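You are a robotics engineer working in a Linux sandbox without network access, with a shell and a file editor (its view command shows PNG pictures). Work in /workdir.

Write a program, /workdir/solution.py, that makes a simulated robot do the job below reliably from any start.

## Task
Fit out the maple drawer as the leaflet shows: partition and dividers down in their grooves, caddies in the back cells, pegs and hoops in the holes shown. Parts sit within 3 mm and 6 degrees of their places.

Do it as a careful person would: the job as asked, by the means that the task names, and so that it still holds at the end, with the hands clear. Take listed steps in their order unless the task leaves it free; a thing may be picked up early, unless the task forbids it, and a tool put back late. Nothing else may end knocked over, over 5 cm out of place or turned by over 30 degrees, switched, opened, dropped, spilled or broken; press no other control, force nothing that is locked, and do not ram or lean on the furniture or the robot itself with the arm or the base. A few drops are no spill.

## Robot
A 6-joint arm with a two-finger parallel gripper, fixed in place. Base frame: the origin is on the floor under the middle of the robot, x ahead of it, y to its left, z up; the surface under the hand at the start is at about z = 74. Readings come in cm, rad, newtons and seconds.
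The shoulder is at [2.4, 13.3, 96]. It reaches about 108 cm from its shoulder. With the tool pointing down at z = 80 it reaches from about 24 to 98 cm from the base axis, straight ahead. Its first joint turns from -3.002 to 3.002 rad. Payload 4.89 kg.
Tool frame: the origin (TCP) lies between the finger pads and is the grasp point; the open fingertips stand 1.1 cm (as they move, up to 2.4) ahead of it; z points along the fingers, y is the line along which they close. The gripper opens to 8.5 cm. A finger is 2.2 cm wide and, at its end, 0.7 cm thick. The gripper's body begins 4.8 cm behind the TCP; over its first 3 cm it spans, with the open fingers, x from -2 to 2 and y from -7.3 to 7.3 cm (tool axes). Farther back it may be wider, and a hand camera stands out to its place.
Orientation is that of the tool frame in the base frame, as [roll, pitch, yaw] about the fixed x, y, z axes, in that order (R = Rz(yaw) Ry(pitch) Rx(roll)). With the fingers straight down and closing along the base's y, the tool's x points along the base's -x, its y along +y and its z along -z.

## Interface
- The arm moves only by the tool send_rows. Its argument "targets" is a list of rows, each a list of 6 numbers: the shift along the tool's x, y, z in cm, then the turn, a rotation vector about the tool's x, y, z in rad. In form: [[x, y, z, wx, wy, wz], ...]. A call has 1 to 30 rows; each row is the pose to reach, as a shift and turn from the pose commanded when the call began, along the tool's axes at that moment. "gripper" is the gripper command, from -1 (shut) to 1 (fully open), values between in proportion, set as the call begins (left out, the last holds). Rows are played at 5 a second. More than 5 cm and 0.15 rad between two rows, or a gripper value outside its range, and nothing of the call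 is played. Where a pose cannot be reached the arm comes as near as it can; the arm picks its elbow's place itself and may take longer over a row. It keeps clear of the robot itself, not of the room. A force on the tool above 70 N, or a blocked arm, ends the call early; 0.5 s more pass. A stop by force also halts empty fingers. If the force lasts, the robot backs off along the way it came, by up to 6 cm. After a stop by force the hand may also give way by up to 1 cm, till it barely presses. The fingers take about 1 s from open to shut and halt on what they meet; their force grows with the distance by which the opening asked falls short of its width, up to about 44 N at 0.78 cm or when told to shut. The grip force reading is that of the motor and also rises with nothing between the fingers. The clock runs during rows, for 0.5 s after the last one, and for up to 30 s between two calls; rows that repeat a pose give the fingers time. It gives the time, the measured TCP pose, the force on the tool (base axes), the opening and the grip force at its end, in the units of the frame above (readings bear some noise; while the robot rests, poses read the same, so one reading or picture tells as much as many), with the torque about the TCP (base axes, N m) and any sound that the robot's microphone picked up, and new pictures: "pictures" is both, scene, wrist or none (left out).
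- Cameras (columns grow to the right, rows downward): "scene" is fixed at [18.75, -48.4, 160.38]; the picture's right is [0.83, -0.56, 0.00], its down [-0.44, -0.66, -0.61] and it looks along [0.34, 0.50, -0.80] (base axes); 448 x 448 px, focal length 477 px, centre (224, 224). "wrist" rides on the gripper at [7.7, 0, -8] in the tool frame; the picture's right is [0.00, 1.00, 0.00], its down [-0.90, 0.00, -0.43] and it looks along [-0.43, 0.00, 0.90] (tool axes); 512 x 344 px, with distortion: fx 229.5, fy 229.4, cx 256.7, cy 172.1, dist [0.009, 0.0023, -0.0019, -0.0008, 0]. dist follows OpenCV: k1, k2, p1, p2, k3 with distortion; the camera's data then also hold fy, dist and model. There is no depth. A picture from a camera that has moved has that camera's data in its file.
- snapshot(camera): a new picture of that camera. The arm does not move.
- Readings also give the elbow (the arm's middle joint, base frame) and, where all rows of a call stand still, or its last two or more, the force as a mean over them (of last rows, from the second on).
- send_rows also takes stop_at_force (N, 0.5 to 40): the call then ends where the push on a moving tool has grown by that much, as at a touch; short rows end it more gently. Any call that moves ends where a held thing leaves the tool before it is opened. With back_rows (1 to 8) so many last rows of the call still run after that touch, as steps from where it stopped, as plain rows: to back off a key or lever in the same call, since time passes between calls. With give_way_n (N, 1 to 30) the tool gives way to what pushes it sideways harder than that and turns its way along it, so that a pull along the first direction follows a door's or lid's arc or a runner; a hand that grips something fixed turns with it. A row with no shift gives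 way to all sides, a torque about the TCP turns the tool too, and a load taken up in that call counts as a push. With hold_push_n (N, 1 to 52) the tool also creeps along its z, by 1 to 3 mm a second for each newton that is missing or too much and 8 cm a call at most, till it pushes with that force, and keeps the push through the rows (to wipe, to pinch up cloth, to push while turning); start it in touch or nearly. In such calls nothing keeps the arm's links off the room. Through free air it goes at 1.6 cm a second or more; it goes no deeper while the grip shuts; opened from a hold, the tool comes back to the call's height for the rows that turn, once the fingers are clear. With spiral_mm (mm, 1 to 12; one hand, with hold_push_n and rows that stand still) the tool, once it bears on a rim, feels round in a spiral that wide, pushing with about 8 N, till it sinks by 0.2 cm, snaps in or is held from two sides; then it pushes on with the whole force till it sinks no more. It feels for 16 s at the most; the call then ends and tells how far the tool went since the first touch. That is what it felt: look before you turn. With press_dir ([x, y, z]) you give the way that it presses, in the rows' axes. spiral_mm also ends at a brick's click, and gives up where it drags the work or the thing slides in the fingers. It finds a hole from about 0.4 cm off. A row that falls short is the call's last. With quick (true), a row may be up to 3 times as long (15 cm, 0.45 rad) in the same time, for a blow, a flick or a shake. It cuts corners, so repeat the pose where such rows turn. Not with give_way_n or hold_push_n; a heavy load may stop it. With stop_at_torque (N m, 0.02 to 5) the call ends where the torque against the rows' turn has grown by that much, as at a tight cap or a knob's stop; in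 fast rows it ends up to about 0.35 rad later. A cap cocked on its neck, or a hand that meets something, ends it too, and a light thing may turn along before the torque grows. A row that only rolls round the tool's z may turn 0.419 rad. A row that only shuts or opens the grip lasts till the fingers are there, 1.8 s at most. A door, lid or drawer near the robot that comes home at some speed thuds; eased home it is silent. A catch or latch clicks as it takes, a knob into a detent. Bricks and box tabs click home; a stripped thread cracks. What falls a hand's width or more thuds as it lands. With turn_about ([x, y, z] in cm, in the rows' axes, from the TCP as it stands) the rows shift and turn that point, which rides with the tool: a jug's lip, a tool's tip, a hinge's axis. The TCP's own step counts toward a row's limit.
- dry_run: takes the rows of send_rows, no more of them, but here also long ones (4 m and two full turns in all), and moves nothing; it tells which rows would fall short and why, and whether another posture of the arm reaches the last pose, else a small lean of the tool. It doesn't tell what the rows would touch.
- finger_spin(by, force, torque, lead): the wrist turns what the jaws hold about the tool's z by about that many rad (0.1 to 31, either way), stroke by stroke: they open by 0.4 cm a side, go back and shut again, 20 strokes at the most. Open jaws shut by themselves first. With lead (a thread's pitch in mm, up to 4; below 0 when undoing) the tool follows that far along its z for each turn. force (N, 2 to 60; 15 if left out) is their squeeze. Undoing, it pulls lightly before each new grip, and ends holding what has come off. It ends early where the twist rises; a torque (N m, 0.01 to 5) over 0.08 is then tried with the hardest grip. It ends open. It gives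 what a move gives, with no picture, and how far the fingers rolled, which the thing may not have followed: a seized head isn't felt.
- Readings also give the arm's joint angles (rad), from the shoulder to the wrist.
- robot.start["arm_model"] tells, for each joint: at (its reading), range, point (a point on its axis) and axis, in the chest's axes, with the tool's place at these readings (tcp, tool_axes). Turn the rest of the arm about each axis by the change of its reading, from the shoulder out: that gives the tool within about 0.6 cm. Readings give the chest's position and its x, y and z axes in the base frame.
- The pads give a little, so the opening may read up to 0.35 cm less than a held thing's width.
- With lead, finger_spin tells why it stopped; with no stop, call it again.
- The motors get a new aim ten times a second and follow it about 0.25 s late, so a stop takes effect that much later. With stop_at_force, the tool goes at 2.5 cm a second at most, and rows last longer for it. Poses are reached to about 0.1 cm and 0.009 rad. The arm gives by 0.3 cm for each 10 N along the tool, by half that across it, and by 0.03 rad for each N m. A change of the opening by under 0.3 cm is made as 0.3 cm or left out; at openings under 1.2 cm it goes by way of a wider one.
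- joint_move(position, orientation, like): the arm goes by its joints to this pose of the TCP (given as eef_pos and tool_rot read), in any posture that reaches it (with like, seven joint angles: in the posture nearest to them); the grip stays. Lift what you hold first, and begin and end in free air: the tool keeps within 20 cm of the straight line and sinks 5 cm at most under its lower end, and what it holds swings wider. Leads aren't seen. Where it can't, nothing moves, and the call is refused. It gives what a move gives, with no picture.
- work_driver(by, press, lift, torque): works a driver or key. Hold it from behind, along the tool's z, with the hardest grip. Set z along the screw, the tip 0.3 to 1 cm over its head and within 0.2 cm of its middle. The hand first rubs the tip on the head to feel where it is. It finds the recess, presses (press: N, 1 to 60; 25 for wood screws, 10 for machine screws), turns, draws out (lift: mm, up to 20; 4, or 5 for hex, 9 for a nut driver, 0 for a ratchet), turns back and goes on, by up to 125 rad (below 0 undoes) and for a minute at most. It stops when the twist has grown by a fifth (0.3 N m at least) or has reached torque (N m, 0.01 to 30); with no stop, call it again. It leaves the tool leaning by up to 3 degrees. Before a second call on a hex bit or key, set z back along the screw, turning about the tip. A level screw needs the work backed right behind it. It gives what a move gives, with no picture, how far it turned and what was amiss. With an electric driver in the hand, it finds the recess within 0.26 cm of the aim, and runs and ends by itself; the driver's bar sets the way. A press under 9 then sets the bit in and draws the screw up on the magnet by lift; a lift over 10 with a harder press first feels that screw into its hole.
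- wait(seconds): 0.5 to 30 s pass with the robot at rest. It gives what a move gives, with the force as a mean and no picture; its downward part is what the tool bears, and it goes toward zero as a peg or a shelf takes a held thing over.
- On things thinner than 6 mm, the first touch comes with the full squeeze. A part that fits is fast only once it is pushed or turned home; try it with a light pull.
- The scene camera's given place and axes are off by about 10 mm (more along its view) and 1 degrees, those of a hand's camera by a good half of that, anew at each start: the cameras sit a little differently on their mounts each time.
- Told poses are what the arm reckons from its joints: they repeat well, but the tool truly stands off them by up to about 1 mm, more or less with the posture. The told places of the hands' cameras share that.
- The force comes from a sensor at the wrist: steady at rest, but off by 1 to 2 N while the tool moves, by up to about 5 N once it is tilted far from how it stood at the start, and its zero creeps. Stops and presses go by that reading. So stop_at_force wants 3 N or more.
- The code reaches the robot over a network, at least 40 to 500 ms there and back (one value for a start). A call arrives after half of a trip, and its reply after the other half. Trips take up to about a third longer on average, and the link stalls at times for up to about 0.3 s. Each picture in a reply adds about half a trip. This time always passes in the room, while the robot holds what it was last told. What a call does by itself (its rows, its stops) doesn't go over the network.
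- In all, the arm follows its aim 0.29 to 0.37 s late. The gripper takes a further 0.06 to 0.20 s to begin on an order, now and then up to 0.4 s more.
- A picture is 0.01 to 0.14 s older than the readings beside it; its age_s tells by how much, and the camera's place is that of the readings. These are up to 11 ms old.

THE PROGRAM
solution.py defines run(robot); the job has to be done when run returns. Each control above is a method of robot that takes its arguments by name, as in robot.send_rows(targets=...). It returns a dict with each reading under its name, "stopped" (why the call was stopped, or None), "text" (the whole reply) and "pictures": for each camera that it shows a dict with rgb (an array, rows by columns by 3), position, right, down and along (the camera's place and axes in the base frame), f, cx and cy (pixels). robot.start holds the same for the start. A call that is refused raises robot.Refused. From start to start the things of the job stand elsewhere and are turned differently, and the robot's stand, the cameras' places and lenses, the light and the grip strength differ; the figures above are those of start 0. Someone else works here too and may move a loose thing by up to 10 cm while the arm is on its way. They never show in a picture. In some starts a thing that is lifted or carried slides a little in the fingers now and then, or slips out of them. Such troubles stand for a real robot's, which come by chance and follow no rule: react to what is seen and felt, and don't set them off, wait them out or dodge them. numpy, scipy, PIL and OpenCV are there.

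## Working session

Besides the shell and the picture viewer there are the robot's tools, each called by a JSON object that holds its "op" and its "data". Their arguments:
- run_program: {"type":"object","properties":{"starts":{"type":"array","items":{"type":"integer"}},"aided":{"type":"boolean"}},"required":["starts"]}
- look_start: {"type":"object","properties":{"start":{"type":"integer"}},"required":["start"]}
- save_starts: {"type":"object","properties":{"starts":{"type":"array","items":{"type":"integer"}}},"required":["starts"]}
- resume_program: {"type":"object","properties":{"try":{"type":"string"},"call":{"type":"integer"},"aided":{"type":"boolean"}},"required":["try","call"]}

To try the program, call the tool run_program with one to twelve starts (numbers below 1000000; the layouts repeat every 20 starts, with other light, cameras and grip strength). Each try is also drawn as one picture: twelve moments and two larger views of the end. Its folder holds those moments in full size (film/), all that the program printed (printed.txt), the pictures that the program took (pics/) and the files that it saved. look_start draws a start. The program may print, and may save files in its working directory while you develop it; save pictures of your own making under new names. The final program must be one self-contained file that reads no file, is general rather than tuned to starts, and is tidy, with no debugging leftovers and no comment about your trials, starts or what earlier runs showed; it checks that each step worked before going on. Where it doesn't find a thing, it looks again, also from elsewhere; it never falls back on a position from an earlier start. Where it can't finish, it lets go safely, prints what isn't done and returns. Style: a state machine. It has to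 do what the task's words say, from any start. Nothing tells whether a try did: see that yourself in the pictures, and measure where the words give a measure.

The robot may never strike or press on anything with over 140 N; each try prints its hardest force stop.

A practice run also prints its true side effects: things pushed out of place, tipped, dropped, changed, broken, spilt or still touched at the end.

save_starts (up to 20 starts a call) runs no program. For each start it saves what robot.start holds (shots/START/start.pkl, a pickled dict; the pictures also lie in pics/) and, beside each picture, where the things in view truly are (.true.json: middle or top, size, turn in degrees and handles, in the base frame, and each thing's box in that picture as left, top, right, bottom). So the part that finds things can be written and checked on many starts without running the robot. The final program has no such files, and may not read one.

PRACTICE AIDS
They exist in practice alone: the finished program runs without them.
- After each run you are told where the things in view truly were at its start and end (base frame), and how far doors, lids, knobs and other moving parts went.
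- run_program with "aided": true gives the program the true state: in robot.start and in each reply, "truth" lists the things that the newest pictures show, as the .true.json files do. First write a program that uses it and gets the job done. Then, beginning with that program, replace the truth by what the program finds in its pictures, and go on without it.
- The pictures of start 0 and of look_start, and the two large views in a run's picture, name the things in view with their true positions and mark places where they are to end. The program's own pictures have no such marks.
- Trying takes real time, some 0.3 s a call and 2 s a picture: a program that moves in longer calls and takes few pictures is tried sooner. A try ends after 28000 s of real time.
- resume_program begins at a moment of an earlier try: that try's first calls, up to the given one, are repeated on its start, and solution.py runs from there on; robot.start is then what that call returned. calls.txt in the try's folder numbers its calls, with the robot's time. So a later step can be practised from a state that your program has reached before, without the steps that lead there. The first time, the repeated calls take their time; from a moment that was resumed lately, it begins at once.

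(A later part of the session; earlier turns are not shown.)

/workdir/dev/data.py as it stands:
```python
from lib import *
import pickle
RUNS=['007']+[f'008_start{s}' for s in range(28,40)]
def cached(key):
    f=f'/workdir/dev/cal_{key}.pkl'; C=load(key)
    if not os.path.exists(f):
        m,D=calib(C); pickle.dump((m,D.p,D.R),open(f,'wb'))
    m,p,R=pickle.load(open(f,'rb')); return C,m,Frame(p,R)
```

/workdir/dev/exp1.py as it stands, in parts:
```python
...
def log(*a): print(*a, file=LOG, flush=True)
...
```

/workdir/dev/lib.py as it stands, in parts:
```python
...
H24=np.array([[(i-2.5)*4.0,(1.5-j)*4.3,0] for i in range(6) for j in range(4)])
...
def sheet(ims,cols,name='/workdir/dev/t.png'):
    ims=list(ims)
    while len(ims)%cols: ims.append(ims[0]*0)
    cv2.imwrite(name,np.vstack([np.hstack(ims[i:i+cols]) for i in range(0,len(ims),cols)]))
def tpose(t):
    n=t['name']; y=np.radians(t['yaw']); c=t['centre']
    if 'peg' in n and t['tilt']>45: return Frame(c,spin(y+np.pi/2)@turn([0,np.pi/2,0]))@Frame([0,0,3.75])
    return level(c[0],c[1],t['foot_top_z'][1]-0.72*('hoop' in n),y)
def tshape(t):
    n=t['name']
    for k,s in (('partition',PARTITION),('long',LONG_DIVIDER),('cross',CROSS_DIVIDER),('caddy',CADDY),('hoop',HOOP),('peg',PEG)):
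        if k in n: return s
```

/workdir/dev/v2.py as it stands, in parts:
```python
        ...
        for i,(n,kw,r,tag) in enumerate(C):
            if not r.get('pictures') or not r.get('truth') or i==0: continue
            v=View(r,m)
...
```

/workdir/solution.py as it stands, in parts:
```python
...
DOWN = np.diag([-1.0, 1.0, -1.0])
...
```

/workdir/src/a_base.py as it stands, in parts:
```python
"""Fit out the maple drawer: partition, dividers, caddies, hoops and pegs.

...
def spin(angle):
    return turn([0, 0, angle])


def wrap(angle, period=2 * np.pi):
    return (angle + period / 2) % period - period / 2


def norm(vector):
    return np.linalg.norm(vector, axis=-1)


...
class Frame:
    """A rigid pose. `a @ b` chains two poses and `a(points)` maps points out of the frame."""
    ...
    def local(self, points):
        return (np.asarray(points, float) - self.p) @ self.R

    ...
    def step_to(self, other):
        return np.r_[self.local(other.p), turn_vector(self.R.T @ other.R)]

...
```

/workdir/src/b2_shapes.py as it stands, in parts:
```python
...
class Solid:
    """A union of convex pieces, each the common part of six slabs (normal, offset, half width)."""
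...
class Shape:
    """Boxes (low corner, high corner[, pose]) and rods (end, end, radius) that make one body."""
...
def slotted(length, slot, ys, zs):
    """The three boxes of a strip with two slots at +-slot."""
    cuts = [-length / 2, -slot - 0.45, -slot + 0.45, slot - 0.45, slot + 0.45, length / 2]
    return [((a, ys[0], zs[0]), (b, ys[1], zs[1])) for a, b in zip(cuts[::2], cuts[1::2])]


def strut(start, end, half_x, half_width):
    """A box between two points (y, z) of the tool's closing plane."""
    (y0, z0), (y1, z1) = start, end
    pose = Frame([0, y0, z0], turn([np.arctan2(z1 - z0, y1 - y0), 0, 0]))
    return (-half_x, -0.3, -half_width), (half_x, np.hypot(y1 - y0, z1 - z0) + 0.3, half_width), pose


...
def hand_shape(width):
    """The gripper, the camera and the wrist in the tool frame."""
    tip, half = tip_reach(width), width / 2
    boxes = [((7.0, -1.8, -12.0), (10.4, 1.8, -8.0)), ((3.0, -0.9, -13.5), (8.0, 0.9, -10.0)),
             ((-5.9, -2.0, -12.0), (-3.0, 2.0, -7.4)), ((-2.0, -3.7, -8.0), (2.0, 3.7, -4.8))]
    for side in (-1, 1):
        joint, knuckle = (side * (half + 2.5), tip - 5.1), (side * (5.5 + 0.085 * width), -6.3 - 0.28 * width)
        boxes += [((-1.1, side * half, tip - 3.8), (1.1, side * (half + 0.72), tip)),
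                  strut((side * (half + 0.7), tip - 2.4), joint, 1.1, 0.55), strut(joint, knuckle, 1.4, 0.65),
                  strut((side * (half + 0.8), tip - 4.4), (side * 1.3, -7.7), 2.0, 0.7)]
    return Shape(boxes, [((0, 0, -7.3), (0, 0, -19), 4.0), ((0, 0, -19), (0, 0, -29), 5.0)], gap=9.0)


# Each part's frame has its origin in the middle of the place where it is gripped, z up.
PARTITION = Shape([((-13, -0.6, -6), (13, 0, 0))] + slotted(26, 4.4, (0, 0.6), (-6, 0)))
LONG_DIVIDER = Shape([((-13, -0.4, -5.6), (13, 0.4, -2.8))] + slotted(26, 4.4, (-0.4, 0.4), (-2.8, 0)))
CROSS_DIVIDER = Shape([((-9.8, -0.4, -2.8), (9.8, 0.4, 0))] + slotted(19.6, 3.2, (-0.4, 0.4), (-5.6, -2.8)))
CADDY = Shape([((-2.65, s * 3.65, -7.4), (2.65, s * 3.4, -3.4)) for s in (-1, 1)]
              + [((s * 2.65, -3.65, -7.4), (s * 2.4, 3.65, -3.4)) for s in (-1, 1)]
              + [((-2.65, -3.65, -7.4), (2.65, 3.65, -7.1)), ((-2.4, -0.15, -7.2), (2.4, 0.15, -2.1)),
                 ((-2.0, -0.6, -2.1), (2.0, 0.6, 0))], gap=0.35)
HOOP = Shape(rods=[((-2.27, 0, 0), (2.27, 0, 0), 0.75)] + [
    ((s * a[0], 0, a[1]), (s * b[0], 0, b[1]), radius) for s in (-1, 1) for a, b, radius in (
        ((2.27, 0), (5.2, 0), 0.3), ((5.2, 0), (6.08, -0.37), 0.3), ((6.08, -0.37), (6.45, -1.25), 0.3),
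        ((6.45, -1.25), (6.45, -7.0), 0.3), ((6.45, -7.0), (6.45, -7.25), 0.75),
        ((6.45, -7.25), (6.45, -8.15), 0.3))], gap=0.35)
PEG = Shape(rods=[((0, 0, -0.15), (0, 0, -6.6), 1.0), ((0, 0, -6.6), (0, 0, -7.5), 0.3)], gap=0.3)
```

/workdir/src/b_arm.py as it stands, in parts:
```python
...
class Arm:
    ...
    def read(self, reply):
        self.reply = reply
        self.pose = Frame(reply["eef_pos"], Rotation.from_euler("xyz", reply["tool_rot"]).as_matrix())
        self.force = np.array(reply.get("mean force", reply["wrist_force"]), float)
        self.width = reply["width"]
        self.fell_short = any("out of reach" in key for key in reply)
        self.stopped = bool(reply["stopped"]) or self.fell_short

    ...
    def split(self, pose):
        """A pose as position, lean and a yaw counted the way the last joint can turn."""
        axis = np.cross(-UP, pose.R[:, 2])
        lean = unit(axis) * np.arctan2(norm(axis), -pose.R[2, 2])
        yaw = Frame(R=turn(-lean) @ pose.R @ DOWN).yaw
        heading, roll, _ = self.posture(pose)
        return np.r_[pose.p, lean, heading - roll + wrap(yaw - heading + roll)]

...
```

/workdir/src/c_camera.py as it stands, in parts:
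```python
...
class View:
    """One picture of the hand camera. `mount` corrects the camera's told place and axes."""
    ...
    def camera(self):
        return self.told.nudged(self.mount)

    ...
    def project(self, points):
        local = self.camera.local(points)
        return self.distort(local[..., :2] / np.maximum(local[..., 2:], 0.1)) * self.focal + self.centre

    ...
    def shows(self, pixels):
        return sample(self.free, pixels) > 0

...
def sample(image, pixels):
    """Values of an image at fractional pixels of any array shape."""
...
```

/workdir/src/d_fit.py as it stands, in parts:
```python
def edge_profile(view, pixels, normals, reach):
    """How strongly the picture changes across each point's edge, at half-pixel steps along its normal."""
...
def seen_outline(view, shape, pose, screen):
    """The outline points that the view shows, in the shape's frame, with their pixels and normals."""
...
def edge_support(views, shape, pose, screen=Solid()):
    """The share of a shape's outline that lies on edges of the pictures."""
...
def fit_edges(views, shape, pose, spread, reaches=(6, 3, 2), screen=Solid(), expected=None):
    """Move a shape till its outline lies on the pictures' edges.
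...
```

View /workdir/dev/t.png

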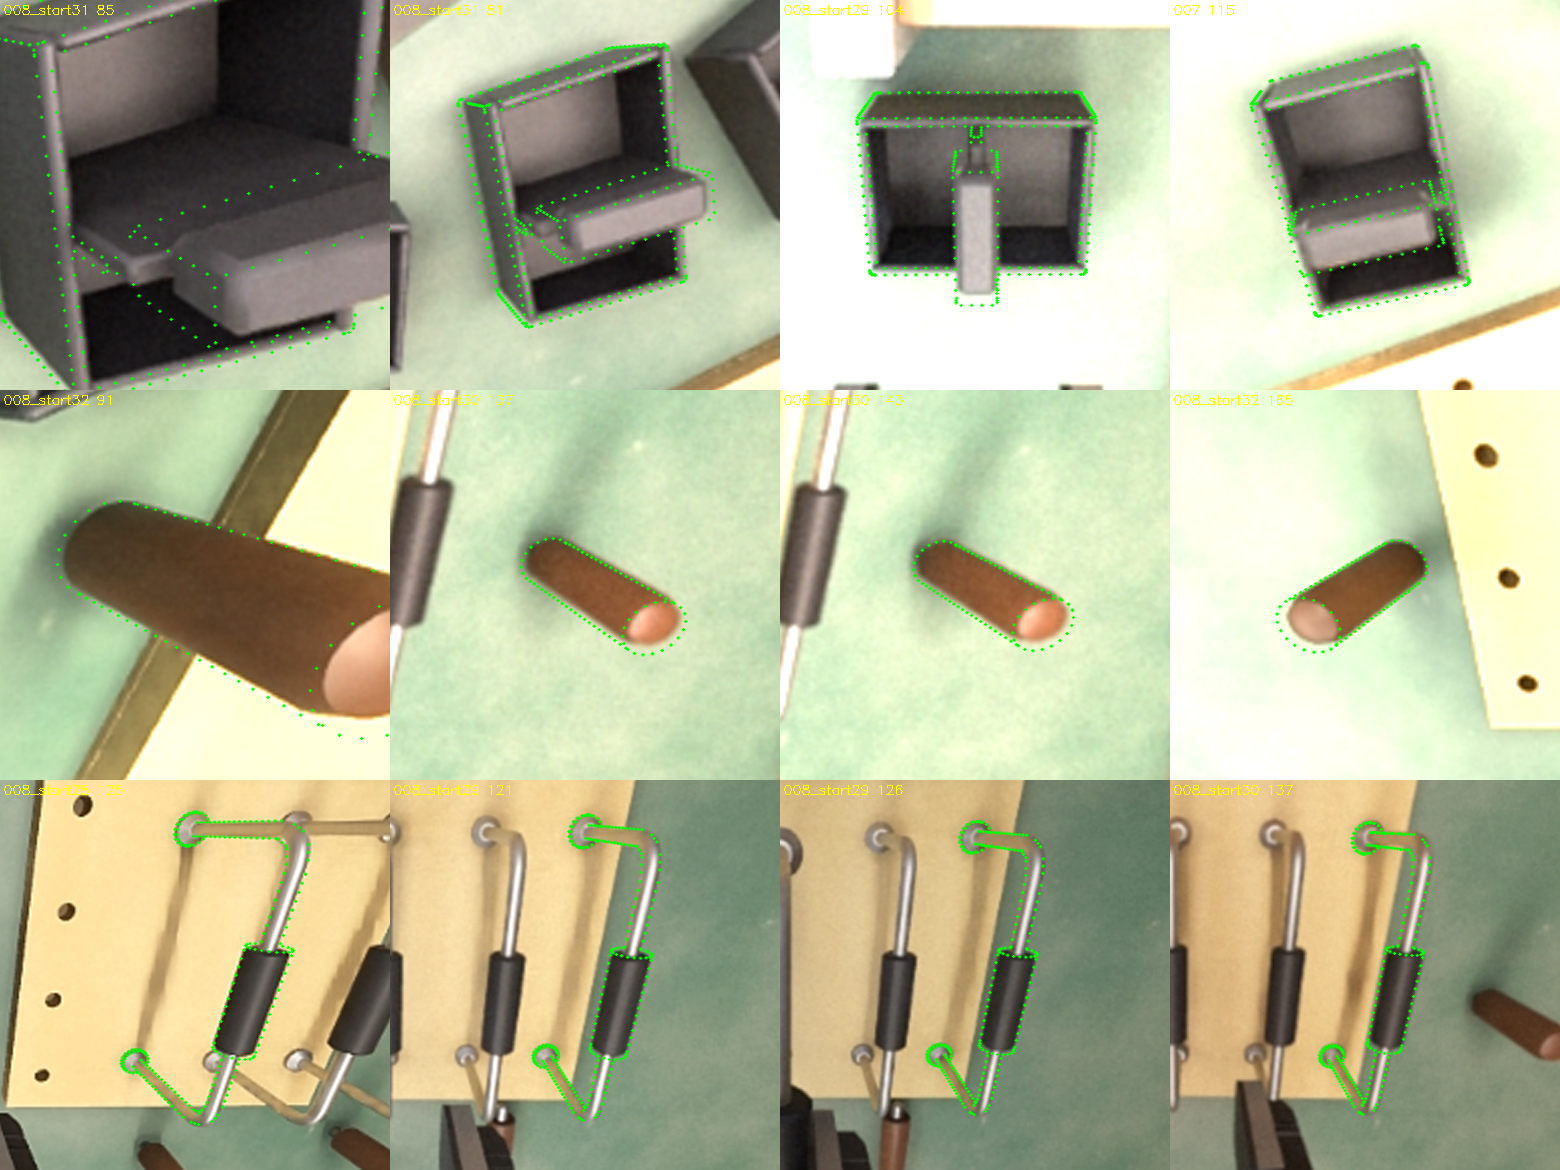

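```bash
cd /workdir; cat > dev/v3.py <<'E'
from data import *
import random; random.seed(1)
def slot2(length,slot,w,ys,zs):
    cuts=[-length/2,-slot-w,-slot+w,slot-w,slot+w,length/2]
    return [((a,ys[0],zs[0]),(b,ys[1],zs[1])) for a,b in zip(cuts[::2],cuts[1::2])]
def caddy(hx,hy,rim,t,bot,gx,gy,glo,gtop,wx,wy):
    return Shape([((-hx,s*hy,bot),(hx,s*(hy-t),rim)) for s in(-1,1)]+[((s*hx,-hy,bot),(s*(hx-t),hy,rim)) for s in(-1,1)]+[((-hx,-hy,bot),(hx,hy,bot+.3)),((-wx,-wy,-7.2),(wx,wy,glo)),((-gx,-gy,glo),(gx,gy,gtop))],gap=.4)
def peg(r,top,bot,r2,top2): return Shape(rods=[((0,0,top),(0,0,bot),r),((0,0,top2),(0,0,top),r2)],gap=.3)
def hoop(sl,sr,wr,br,cr,cz,z0):
    P=[(6.45-br+br*np.sin(a),z0-br+br*np.cos(a)) for a in np.arange(4)*np.pi/6]; P=[(sl,z0)]+P+[(6.45,cz)]
    return Shape(rods=[((-sl,0,z0),(sl,0,z0),sr)]+[((s*a[0],0,a[1]),(s*b[0],0,b[1]),wr) for s in(-1,1) for a,b in zip(P,P[1:])]+[((s*6.45,0,cz),(s*6.45,0,-7.28),cr) for s in(-1,1)],gap=.4)
def part(L,t,g,slot,w,top): return Shape([((-L/2,-t,-6),(L/2,g,top))]+slot2(L,slot,w,(g,t),(-6,top)),gap=.8)
def lng(L,t,slot,w,top,d): return Shape([((-L/2,-t,-5.6),(L/2,t,d))]+slot2(L,slot,w,(-t,t),(d,top)),gap=.8)
def crs(L,t,slot,w,top,d): return Shape([((-L/2,-t,d),(L/2,t,top))]+slot2(L,slot,w,(-t,t),(-5.6,d)),gap=.8)
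S={'caddy':(caddy,[2.65,3.65,-3.4,.25,-7.4,1.75,.55,-1.8,0,2.4,.15]),'peg':(peg,[1,-.5,-6.6,.8,-.1]),'hoop':(hoop,[2.27,.75,.3,1.3,.75,-7.1,0]),
   'partition':(part,[26,.6,.2,4.4,.45,0]),'long':(lng,[26,.4,4.4,.45,0,-2.8]),'cross':(crs,[19.6,.4,3.2,.45,0,-2.8])}
data={k:[] for k in S}
for run in RUNS:
    C,m,D=cached(run); T0=[t['centre'] for t in C[1][2]['truth']]
    for key in S:
        c=[]
        for i,(n,kw,r,tag) in enumerate(C):
            if not r.get('pictures') or not r.get('truth') or i==0 or not tag.endswith(('look','pick','rack')): continue
            v=View(r,m)
            for t in r['truth']:
                if key in t['name'] and t['tilt']<1 and t['centre'] in T0:
                    d=t['centre']-v.camera.p; px=v.project(np.array(t['centre']))
                    if 70<px[0]<440 and 40<px[1]<190 and 11<norm(d)<30: c.append((v,tpose(t)))
        data[key]+=random.sample(c,min(3,len(c)))
    del C
for key in sys.argv[1:]:
    f,x=S[key]; x=np.array(x,float); d=data[key]
    def score(x):
        sh=f(*x); s=n=0
        for v,p in d:
            _,px,nn=seen_outline(v,sh,p,Solid()); st=edge_profile(v,px,nn,0)[2]; s+=np.sqrt(st).sum(); n+=len(st)
        return s/n
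    for step in (.12,.06,.03):
        sh=f(*x); d=[(v,fit_edges([v],sh,p,[.02,.02,1e-4,1e-4,1e-4,.004],(3,2),expected=p0)) for (v,p),(_,p0) in zip(d,data[key])]
        for k in range(len(x)):
            y=[score(x+np.eye(len(x))[k]*step*j) for j in(-1,0,1)]; den=y[0]-2*y[1]+y[2]
            x[k]+=step*(np.clip((y[0]-y[2])/(2*den),-1.3,1.3) if den<0 else np.sign(y[2]-y[0]))
    print(key,len(d),x,round(score(x),3))
E
(python dev/v3.py caddy peg partition & python dev/v3.py hoop long cross; wait)
```

```text
caddy 36 [ 2.6   3.6  -3.66  0.24 -7.46  1.65  0.43 -1.73 -0.02  2.33  0.24] 0.395
peg 38 [ 0.96 -0.74 -6.53  0.94 -0.35] 0.405
partition 13 [25.95  0.58  0.22  4.4   0.47 -0.15] 0.328
hoop 39 [ 2.12  0.7   0.13  1.35  0.78 -7.   -0.06] 0.355
long 39 [26.02  0.42  4.41  0.48 -0.14 -2.75] 0.381
cross 39 [19.56  0.4   3.21  0.49 -0.05 -2.96] 0.325
```

```bash
cd /workdir; python - <<'E'
s=open('src/b2_shapes.py').read()
i=s.index('# Each part')
s=s[:i]+'''# Each part's frame has its origin in the middle of the place where it is gripped, z up.
PARTITION = Shape([((-13, -0.59, -6), (13, 0.2, 0))] + slotted(26, 4.4, (0.2, 0.59), (-6, 0)))
LONG_DIVIDER = Shape([((-13, -0.4, -5.6), (13, 0.4, -2.8))] + slotted(26, 4.4, (-0.4, 0.4), (-2.8, 0)))
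CROSS_DIVIDER = Shape([((-9.8, -0.4, -2.8), (9.8, 0.4, 0))] + slotted(19.6, 3.2, (-0.4, 0.4), (-5.6, -2.8)))
CADDY = Shape([((-2.63, s * 3.63, -7.4), (2.63, s * 3.38, -3.6)) for s in (-1, 1)]
              + [((s * 2.63, -3.63, -7.4), (s * 2.38, 3.63, -3.6)) for s in (-1, 1)]
              + [((-2.63, -3.63, -7.4), (2.63, 3.63, -7.1)), ((-2.35, -0.2, -7.2), (2.35, 0.2, -1.75)),
                 ((-1.7, -0.53, -1.75), (1.7, 0.53, -0.05))], gap=0.35)
HOOP = Shape(rods=[((-2.2, 0, 0), (2.2, 0, 0), 0.73)] + [
    ((s * a[0], 0, a[1]), (s * b[0], 0, b[1]), radius) for s in (-1, 1) for a, b, radius in (
        ((2.2, 0), (5.2, 0), 0.3), ((5.2, 0), (6.08, -0.37), 0.3), ((6.08, -0.37), (6.45, -1.25), 0.3),
        ((6.45, -1.25), (6.45, -6.97), 0.3), ((6.45, -6.97), (6.45, -7.22), 0.76),
        ((6.45, -7.22), (6.45, -8.12), 0.3))], gap=0.35)
PEG = Shape(rods=[((0, 0, -0.42), (0, 0, -6.56), 0.98), ((0, 0, -6.56), (0, 0, -7.5), 0.3)], gap=0.3)

'''
s=s.replace("-slot - 0.45, -slot + 0.45, slot - 0.45, slot + 0.45","-slot - 0.47, -slot + 0.47, slot - 0.47, slot + 0.47")
s=s.replace("strut((side * (half + 0.7), tip - 2.4), joint, 1.1, 0.55)","strut((side * (half + 0.7), tip - 2.7), joint, 1.1, 0.55)")
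open('src/b2_shapes.py','w').write(s)
E
cat > dev/v4.py <<'E'
from data import *
rng=np.random.default_rng(0)
SP={'partition':[.3,.05,.3,.004,.05,.006],'long':[.3,.05,.3,.004,.05,.006],'cross':[.3,.05,.3,.004,.05,.006],'caddy':[.3,.05,.3,.02,.08,.02],'hoop':[.3,.05,.3,.05,.08,.02],'peg':[.3,.05,.3,.02,.08,1e-4]}
R={k:[] for k in SP}
for run in RUNS:
    C,m,D=cached(run); last=None
    for i,(n,kw,r,tag) in enumerate(C):
        if not r.get('pictures') or not tag.endswith(('pick','lift','carry')) or r['width']<.3: continue
        v=View(r,m); key=tag.split(':')[0]
        t=min([t for t in r['truth'] if key in t['name']],key=lambda t:norm(t['centre']-v.tool.p))
        if t['tilt']>1: continue
        sh=tshape(t); p=tpose(t); ty=Frame(R=v.tool.R@DOWN).yaw
        loc=v.tool.local(p.p); loc[1]=0
        flip=abs(wrap(p.yaw-ty))>1.6 and key=='partition'
        p=Frame(v.tool(loc),v.tool.R@DOWN@spin(np.pi*flip))
        q=fit_edges([v],sh,p,SP[key],(5,3,2)); s=edge_support([v],sh,q)
        b=np.array([0,0,sh.skin[:,2].min()]); st=p.step_to(q)
        R[key].append(np.r_[p.local(q(b))-b,st[3:]*57.3,s,['pick','lift','carry'].index(tag.split(':')[1])])
for k,a in R.items():
    a=np.array(a)
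    for w in (0,2):
        b=a[a[:,7]==w,:7]; print(k,w,len(b),'med',np.median(b,0),'sd',b.std(0),'minsup',b[:,6].min().round(2))
E
python dev/v4.py
```

```text
partition 0 13 med [ 0.12  0.02 -0.19  0.01 -0.62  0.18  0.83] sd [0.12 0.05 0.09 0.1  0.54 0.07 0.06] minsup 0.64
partition 2 13 med [-0.14 -0.01 -0.03 -0.02  0.83  0.03  0.9 ] sd [0.07 0.05 0.04 0.18 0.34 0.07 0.03] minsup 0.84
long 0 26 med [-0.16  0.01 -0.03 -0.    0.65  0.03  0.87] sd [0.1  0.03 0.09 0.12 0.58 0.14 0.06] minsup 0.59
long 2 26 med [-0.07  0.01 -0.13  0.    0.14  0.05  0.76] sd [0.05 0.03 0.05 0.1  0.44 0.07 0.05] minsup 0.65
cross 0 26 med [-0.03  0.    0.04 -0.    0.3  -0.03  0.9 ] sd [0.05 0.03 0.09 0.1  0.56 0.09 0.06] minsup 0.71
cross 2 17 med [ 0.04 -0.01 -0.05 -0.    0.01  0.01  0.86] sd [0.06 0.03 0.07 0.05 0.42 0.09 0.07] minsup 0.69
caddy 0 37 med [-0.02 -0.    0.06  0.03  0.56  0.01  0.83] sd [0.05 0.06 0.05 0.43 0.4  0.22 0.06] minsup 0.55
caddy 2 21 med [-0.01  0.    0.02 -0.14  0.57  0.02  0.71] sd [0.05 0.05 0.07 0.51 0.39 0.26 0.06] minsup 0.54
hoop 0 38 med [-0.03 -0.04 -0.21 -0.13  1.31  0.14  0.79] sd [0.1  0.07 0.08 0.43 0.65 0.28 0.07] minsup 0.6
hoop 2 30 med [ 0.03 -0.01 -0.26 -0.11  1.21  0.03  0.79] sd [0.08 0.07 0.08 0.42 0.69 0.12 0.07] minsup 0.66
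peg 0 47 med [ 0.05  0.01 -0.07  0.03 -0.48  0.    0.84] sd [0.07 0.07 0.05 0.47 0.49 0.   0.09] minsup 0.23
peg 2 43 med [ 0.07  0.01 -0.02  0.04 -0.89  0.    0.78] sd [0.07 0.05 0.05 0.34 0.43 0.   0.07] minsup 0.5
```

```bash
cd /workdir; cat > dev/v5.py <<'E'
from data import *
def feat(rgb):
    l=np.log(rgb.astype(np.float32)+6); return np.stack([l[...,0]-l[...,1],l[...,2]-l[...,1],l.mean(-1)],-1)
import matplotlib
E
python -c "import matplotlib; print(matplotlib.__version__)"; cat > dev/v5.py <<'E'
from data import *
def feat(rgb):
    l=np.log(rgb.astype(np.float32)+6); return np.stack([l[...,0]-l[...,1],l[...,2]-l[...,1],l.mean(-1)],-1)
FILL={'peg':[[0,0,z] for z in np.arange(-6,-.9,.5)],'caddy':[[x,y,z] for x in(-1.8,0,1.8) for y in(-2.8,-1,1,2.8) for z in(-6.5,-4.2)],'hoop':[[x,0,0] for x in np.arange(-1.8,1.9,.6)],
 'partition':[[x,0,-.3] for x in range(-12,13,2)],'long':[[x,0,-.3] for x in range(-12,13,2)],'cross':[[x,0,-.3] for x in range(-8,9,2)]}
ims=[]; ALL={}
for run in RUNS:
    C,m,D=cached(run); v=View(C[1][2],m); F=feat(v.rgb)
    ref=np.median(sample(F,v.project(D(H24[:18]+[2,0,0]))),0)
    x0,y0=[t for t in C[1][2]['truth'] if 'partition' in t['name']][0]['centre'][:2]
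    tab=np.median(sample(F,v.project(np.array([[x0+a,y0-b,74] for a in range(-15,25,3) for b in range(72,88,3)]))),0)
    out={}
    for i,(n,kw,r,tag) in enumerate(C):
        if tag not in('survey','loose','rack') or not r.get('pictures'): continue
        v=View(r,m); F=feat(v.rgb)
        for t in r['truth']:
            for k in FILL:
                if k in t['name'] and t['tilt']<1 and abs(D.local(t['centre'])[1]-10)>22:
                    px=v.project(tpose(t)(FILL[k])); ok=v.shows(px); out.setdefault(k,[]).extend(sample(F,px[ok])-ref)
    print(run[-2:],'ref',ref,'tab',tab-ref,*[f'{k[:3]}{np.median(out[k],0)}' for k in FILL])
    for k in out: ALL.setdefault(k,[]).extend(out[k])
    i=[i for i,c in enumerate(C) if c[3]=='loose' and c[2].get('pictures')][0]
    ims.append(C[i][2]['pictures']['wrist']['rgb'][:260,60:450,::-1])
for k in ALL: print(k,np.percentile(ALL[k],[3,25,50,75,97],axis=0).T)
sheet(ims[1:],4)
E
python dev/v5.py | sed 's/  */ /g'
```

```text
07 ref [ 0.15 -0.21 5.38] tab [-0.21 0.08 -0.3 ] peg[ 0.25 -0.18 -1.08] cad[-0.08 0.16 -1.26] hoo[-0.06 0.15 -0.77] par[ 0.2 -0.03 -0.67] lon[ 0.03 -0.04 -0.08] cro[ 0.32 -0.23 -0.49]
28 ref [ 0.15 -0.22 5.31] tab [-0.23 0.07 -0.31] peg[ 0.21 -0.17 -1.21] cad[-0.1 0.17 -1.14] hoo[-0.09 0.17 -0.73] par[ 0.12 0.04 -0.67] lon[ 0.03 -0.02 -0.15] cro[ 0.29 -0.14 -0.5 ]
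29 ref [ 0.15 -0.21 5.22] tab [-0.23 0.08 -0.25] peg[ 0.17 -0.12 -1.12] cad[-0.11 0.2 -1.23] hoo[-0.1 0.19 -0.68] par[ 0.13 0.05 -0.73] lon[ 0.04 -0.03 -0.15] cro[ 0.29 -0.11 -0.53]
30 ref [ 0.19 -0.23 5.16] tab [-0.24 0.08 -0.25] peg[ 0.19 -0.17 -1.2 ] cad[-0.1 0.18 -1.11] hoo[-0.09 0.17 -0.77] par[ 0.14 0.01 -0.66] lon[ 0.04 -0.03 -0.13] cro[ 0.33 -0.22 -0.58]
31 ref [ 0.22 -0.22 5.04] tab [-0.29 0.07 -0.36] peg[ 0.18 -0.15 -1.14] cad[-0.12 0.2 -1.39] hoo[-0.12 0.18 -0.72] par[ 0.09 0.04 -0.64] lon[ 0.03 -0.04 -0.13] cro[ 0.31 -0.16 -0.55]
32 ref [ 0.15 -0.29 5.08] tab [-0.28 0.1 -0.29] peg[ 0.18 -0.12 -1.1 ] cad[-0.13 0.2 -1.25] hoo[-0.11 0.21 -0.78] par[ 0.14 0.03 -0.74] lon[ 0.04 -0.03 -0.2 ] cro[ 0.33 -0.17 -0.58]
33 ref [ 0.2 -0.28 5.08] tab [-0.24 0.06 -0.33] peg[ 0.22 -0.2 -1.38] cad[-0.09 0.17 -1.39] hoo[-0.09 0.17 -0.87] par[ 0.13 0.03 -0.75] lon[ 0.04 -0.04 -0.17] cro[ 0.33 -0.21 -0.6 ]
34 ref [ 0.12 -0.19 5.23] tab [-0.25 0.07 -0.32] peg[ 0.17 -0.13 -1.02] cad[-0.11 0.16 -1.38] hoo[-0.09 0.15 -0.78] par[ 0.14 -0. -0.73] lon[ 0.04 -0.05 -0.14] cro[ 0.32 -0.23 -0.57]
35 ref [ 0.13 -0.2 5.32] tab [-0.23 0.08 -0.3 ] peg[ 0.19 -0.07 -1.08] cad[-0.1 0.17 -1.35] hoo[-0.08 0.17 -0.79] par[ 0.16 0.02 -0.65] lon[ 0.04 -0.03 -0.16] cro[ 0.32 -0.17 -0.55]
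36 ref [ 0.15 -0.27 5.21] tab [-0.26 0.08 -0.31] peg[ 0.19 -0.15 -1.22] cad[-0.11 0.19 -1.24] hoo[-0.09 0.18 -0.86] par[ 0.13 0.04 -0.71] lon[ 0.03 -0.03 -0.1 ] cro[ 0.31 -0.17 -0.53]
37 ref [ 0.21 -0.3 5.01] tab [-0.25 0.1 -0.21] peg[ 0.17 -0.1 -1.03] cad[-0.13 0.19 -1.38] hoo[-0.12 0.21 -0.7 ] par[ 0.12 0.04 -0.75] lon[ 0.02 -0.03 -0.11] cro[ 0.3 -0.16 -0.52]
38 ref [ 0.19 -0.31 5.08] tab [-0.22 0.07 -0.29] peg[ 0.22 -0.17 -1.35] cad[-0.07 0.17 -1.35] hoo[-0.07 0.19 -0.79] par[ 0.15 0.06 -0.66] lon[ 0.05 -0.01 -0.15] cro[ 0.31 -0.12 -0.51]
39 ref [ 0.1 -0.18 5.42] tab [-0.2 0.05 -0.29] peg[ 0.23 -0.19 -1.13] cad[-0.06 0.12 -1.31] hoo[-0.04 0.13 -0.67] par[ 0.17 -0.03 -0.62] lon[ 0.04 -0.05 -0.1 ] cro[ 0.31 -0.24 -0.46]
partition [[ 0.05 0.1 0.14 0.17 0.21]
 [-0.06 -0.01 0.03 0.06 0.1 ]
 [-1.06 -0.8 -0.7 -0.64 -0.5 ]]
long [[-0. 0.02 0.04 0.06 0.11]
 [-0.13 -0.06 -0.03 -0.02 0.01]
 [-0.67 -0.29 -0.14 -0.07 0.03]]
cross [[ 0.24 0.28 0.31 0.33 0.39]
 [-0.29 -0.22 -0.17 -0.11 -0.06]
 [-0.9 -0.61 -0.53 -0.47 -0.32]]
peg [[ 0.08 0.14 0.19 0.22 0.28]
 [-0.25 -0.19 -0.14 -0.02 0.07]
 [-1.5 -1.28 -1.15 -0.7 -0.38]]
hoop [[-0.13 -0.11 -0.09 -0.07 -0.04]
 [ 0.12 0.16 0.17 0.19 0.22]
 [-0.96 -0.84 -0.76 -0.69 -0.59]]
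caddy [[-0.17 -0.12 -0.1 -0.08 -0.01]
 [ 0.06 0.15 0.18 0.2 0.24]
 [-2.27 -1.64 -1.3 -1.02 -0.53]]Traceback (most recent call last):
  File "<string>", line 1, in <module>
    import matplotlib; print(matplotlib.__version__)
    ^^^^^^^^^^^^^^^^^
ModuleNotFoundError: No module named 'matplotlib'
```

View /workdir/dev/t.png

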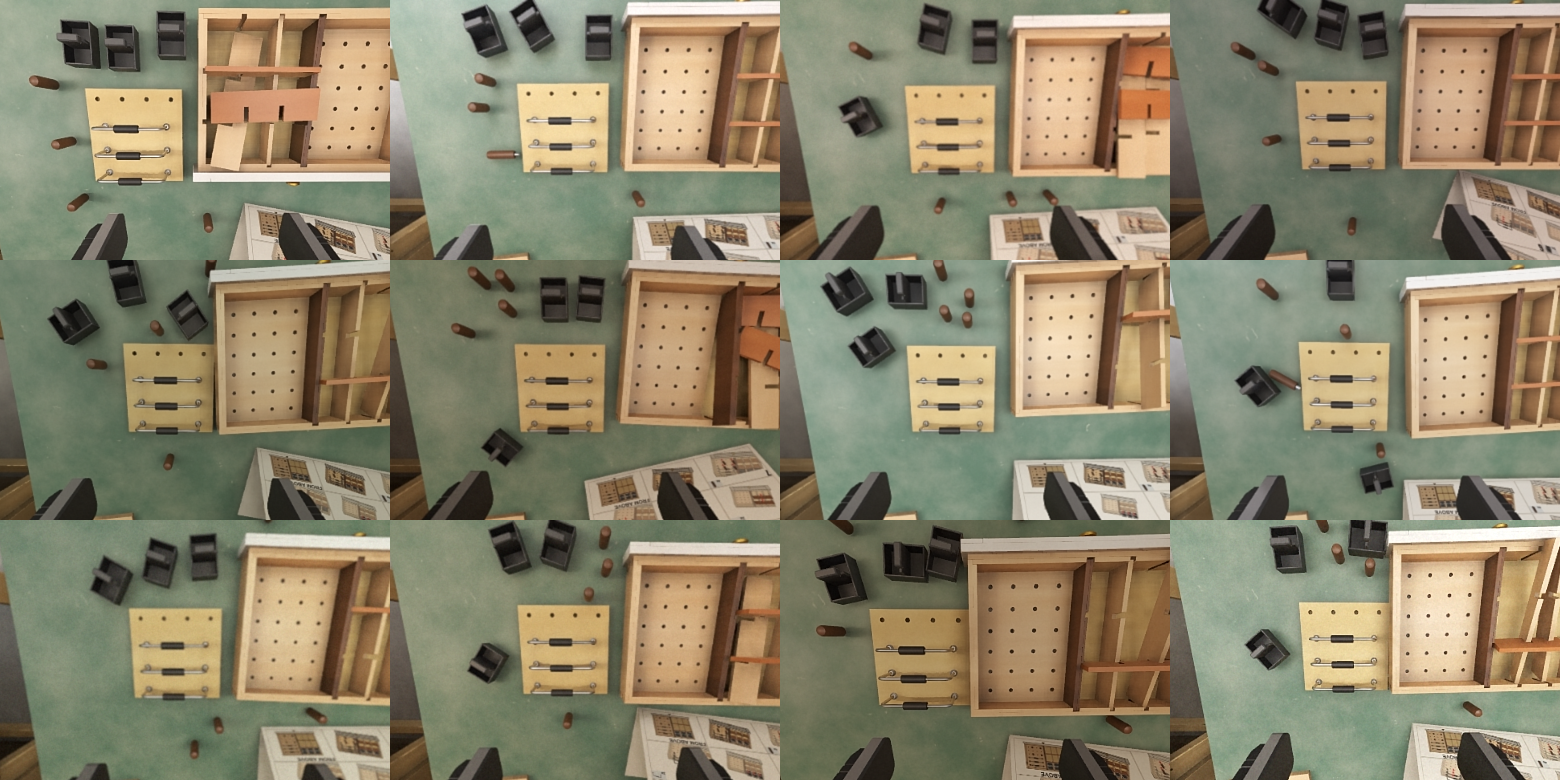

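```bash
cd /workdir; ls; ls src dev runs; wc -l src/*.py; cat src/a_base.py src/b_arm.py
```

```text
dev
log.txt
pics
runs
shots
solution.py
src
start0
dev:
a1.py
a2.py
a3.py
base.py
base2.py
c0.npy
cal0.py
cal_007.pkl
cal_008_start28.pkl
cal_008_start29.pkl
cal_008_start30.pkl
cal_008_start31.pkl
cal_008_start32.pkl
cal_008_start33.pkl
cal_008_start34.pkl
cal_008_start35.pkl
cal_008_start36.pkl
cal_008_start37.pkl
cal_008_start38.pkl
cal_008_start39.pkl
col.py
data.py
exp1.py
fake.py
geo.py
kin.py
lib.py
m1.py
m2.py
m3.py
m_a.png
m_b.png
mont.py
rec.py
show.py
showc.py
sum1.py
t.png
t1.png
t2.png
t3.png
t4.png
tail.py
v1.py
v2.py
v3.py
v4.py
v5.py
w_a.png
w_b.png

runs:
002_start1
003_start0
004_start0
005_start100
005_start101
005_start102
005_start103
005_start104
005_start105
005_start106
005_start107
005_start108
005_start109
006_start0
007_start21
008_start28
008_start29
008_start30
008_start31
008_start32
008_start33
008_start34
008_start35
008_start36
008_start37
008_start38
008_start39

src:
a_base.py
b2_shapes.py
b_arm.py
c_camera.py
d_fit.py
   91 src/a_base.py
  152 src/b2_shapes.py
  104 src/b_arm.py
  100 src/c_camera.py
   64 src/d_fit.py
  511 total
"""Fit out the maple drawer: partition, dividers, caddies, hoops and pegs.

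Lengths are in cm, angles in rad, forces in N. The drawer's frame has its origin in the middle
of the hole grid on the pegboard's face, x from the front to the back and y toward the cells.
"""
import functools
import itertools

import cv2
import numpy as np
from scipy import ndimage
from scipy.optimize import least_squares
from scipy.spatial.transform import Rotation

# ------------------------------------------------------------------------------ geometry

DOWN = np.diag([-1.0, 1.0, -1.0])
UP = np.array([0.0, 0.0, 1.0])


def turn(vector):
    return cv2.Rodrigues(np.array(vector, float))[0]


def turn_vector(matrix):
    return Rotation.from_matrix(matrix).as_rotvec()


def spin(angle):
    return turn([0, 0, angle])


def wrap(angle, period=2 * np.pi):
    return (angle + period / 2) % period - period / 2


def norm(vector):
    return np.linalg.norm(vector, axis=-1)


def unit(vector):
    return vector / np.maximum(norm(vector), 1e-9)[..., None]


class Frame:
    """A rigid pose. `a @ b` chains two poses and `a(points)` maps points out of the frame."""

    def __init__(self, p=(0, 0, 0), R=np.eye(3)):
        self.p, self.R = np.array(p, float), np.array(R, float)

    def __call__(self, points):
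        return np.asarray(points, float) @ self.R.T + self.p

    def __matmul__(self, other):
        return Frame(self(other.p), self.R @ other.R)

    def inverse(self):
        return Frame(-self.p @ self.R, self.R.T)

    def local(self, points):
        return (np.asarray(points, float) - self.p) @ self.R

    def shifted(self, shift):
        return Frame(self.p + shift, self.R)

    def raised(self, rise):
        return self.shifted(rise * UP)

    def at_height(self, z):
        return self.raised(z - self.p[2])

    def nudged(self, step):
        """This pose after a shift and a turn (six numbers) along its own axes."""
        return self @ Frame(step[:3], turn(step[3:]))

    def step_to(self, other):
        return np.r_[self.local(other.p), turn_vector(self.R.T @ other.R)]

    @property
    def yaw(self):
        return np.arctan2(self.R[1, 0], self.R[0, 0])


def level(x, y, z, yaw=0.0):
    return Frame([x, y, z], spin(yaw))


def hand_axes(yaw=0.0, pitch=0.0, roll=0.0):
    """Tool axes; at zero the fingers point down, with the camera on the side of the robot."""
    return spin(yaw) @ turn([0, pitch, 0]) @ turn([roll, 0, 0]) @ DOWN


# ------------------------------------------------------------------------------ the arm

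JAW_WIDTHS = [0.0, 0.84, 1.71, 3.04, 4.25, 6.45, 8.53]
JAW_ORDERS = [-1.0, -0.8, -0.6, -0.3, 0.0, 0.5, 1.0]
CAMERA_ON_TOOL = np.array([7.7, 0.0, -8.0])
WRIST_TO_TCP, WRIST_LINK, SIDE_OFFSET, ARM_SPAN = 24.2, 10.0, 13.4, 81.6
ROLL_LIMIT = 2.95


def tip_reach(width):
    """How far the fingertips stand ahead of the TCP at this opening."""
    return 2.4 - 1.3 * (width / 8.5) ** 2.2


class Arm:
    """Moves the tool through poses given in the base frame."""

    def __init__(self, robot):
        self.robot = robot
        self.shoulder = np.add(robot.start["chest position"], robot.start["arm_model"]["point"][0])
        self.read(robot.start)
        self.aim = self.pose

    def read(self, reply):
        self.reply = reply
        self.pose = Frame(reply["eef_pos"], Rotation.from_euler("xyz", reply["tool_rot"]).as_matrix())
        self.force = np.array(reply.get("mean force", reply["wrist_force"]), float)
        self.width = reply["width"]
        self.fell_short = any("out of reach" in key for key in reply)
        self.stopped = bool(reply["stopped"]) or self.fell_short

    def posture(self, pose):
        """The first joint's angle, the last joint's angle and the reach to spare at a pose."""
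        wrist = pose.p - WRIST_TO_TCP * pose.R[:, 2] - self.shoulder
        heading = np.arctan2(wrist[1], wrist[0]) - np.arcsin(SIDE_OFFSET / max(norm(wrist[:2]), 14.0))
        side = np.array([-np.sin(heading), np.cos(heading), 0.0])
        link = unit(np.cross(side, pose.R[:, 2]))
        roll = np.arctan2(np.cross(link, pose.R[:, 0]) @ pose.R[:, 2], link @ pose.R[:, 0])
        span = norm(wrist + WRIST_LINK * link - SIDE_OFFSET * side)
        return heading, roll, min(ARM_SPAN - span, span - 20.0)

    def reaches(self, pose, spare=0.7):
        _, roll, reach = self.posture(pose)
        return reach > spare and abs(roll) < ROLL_LIMIT

    def split(self, pose):
        """A pose as position, lean and a yaw counted the way the last joint can turn."""
        axis = np.cross(-UP, pose.R[:, 2])
        lean = unit(axis) * np.arctan2(norm(axis), -pose.R[2, 2])
        yaw = Frame(R=turn(-lean) @ pose.R @ DOWN).yaw
        heading, roll, _ = self.posture(pose)
        return np.r_[pose.p, lean, heading - roll + wrap(yaw - heading + roll)]

    def between(self, start, end, stride, swing):
        a, b = self.split(start), self.split(end)
        count = max(norm(b[:3] - a[:3]) / stride, (norm(b[3:6] - a[3:6]) + abs(b[6] - a[6])) / swing)
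        count = max(1, int(np.ceil(count)))
        steps = [a + (b - a) * (k + 1) / count for k in range(count)]
        return [Frame(s[:3], turn(s[3:6]) @ spin(s[6]) @ DOWN) for s in steps]

    def play(self, poses, **options):
        rows = [[float(value) for value in self.aim.step_to(pose)] for pose in poses]
        self.read(self.robot.send_rows(targets=rows, **options))
        if self.stopped and "on the row's line" in (self.reply["stopped"] or ""):
            way = unit(poses[-1].p - self.aim.p)
            self.aim = self.aim.shifted(way * ((self.pose.p - self.aim.p) @ way))
        else:
            self.aim = self.pose if self.stopped or "hold_push_n" in options else poses[-1]
        return not self.stopped

    def move(self, *waypoints, stride=4.5, swing=0.12, rest=1, width=None, picture=False, **options):
        """Go through the waypoints on straight lines; False if the arm was stopped on the way."""
        poses, start = [], self.aim
        for waypoint in waypoints:
            poses += self.between(start, waypoint, stride, swing)
            start = waypoint
        poses += [start] * rest
        if width is not None:
            options["gripper"] = float(np.interp(width, JAW_WIDTHS, JAW_ORDERS))
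        while poses:
            count = 1
            while count < min(30, len(poses)) and norm(self.aim.step_to(poses[count])[3:]) < 2.0:
                count += 1
            batch, poses = poses[:count], poses[count:]
            if picture and not poses:
                options["pictures"] = "wrist"
            if not self.play(batch, **options):
                return False
        return True

    def jaws(self, width, picture=False):
        return self.move(rest=3, width=width, picture=picture)

    def settle(self, pose, tolerance=0.03, lean=0.003):
        """Bring the tool exactly to a pose. The motors ignore tiny orders, so each try ends in a jerk."""
        for attempt in range(3):
            if not self.move(pose.raised(0.6) @ Frame(R=spin(0.03)), pose, rest=2):
                return False
            error = self.pose.step_to(pose)
            if norm(np.cross(pose.R @ error[:3], UP)) < tolerance and norm(error[3:]) < lean or attempt == 2:
                return True
            self.aim = self.pose
```

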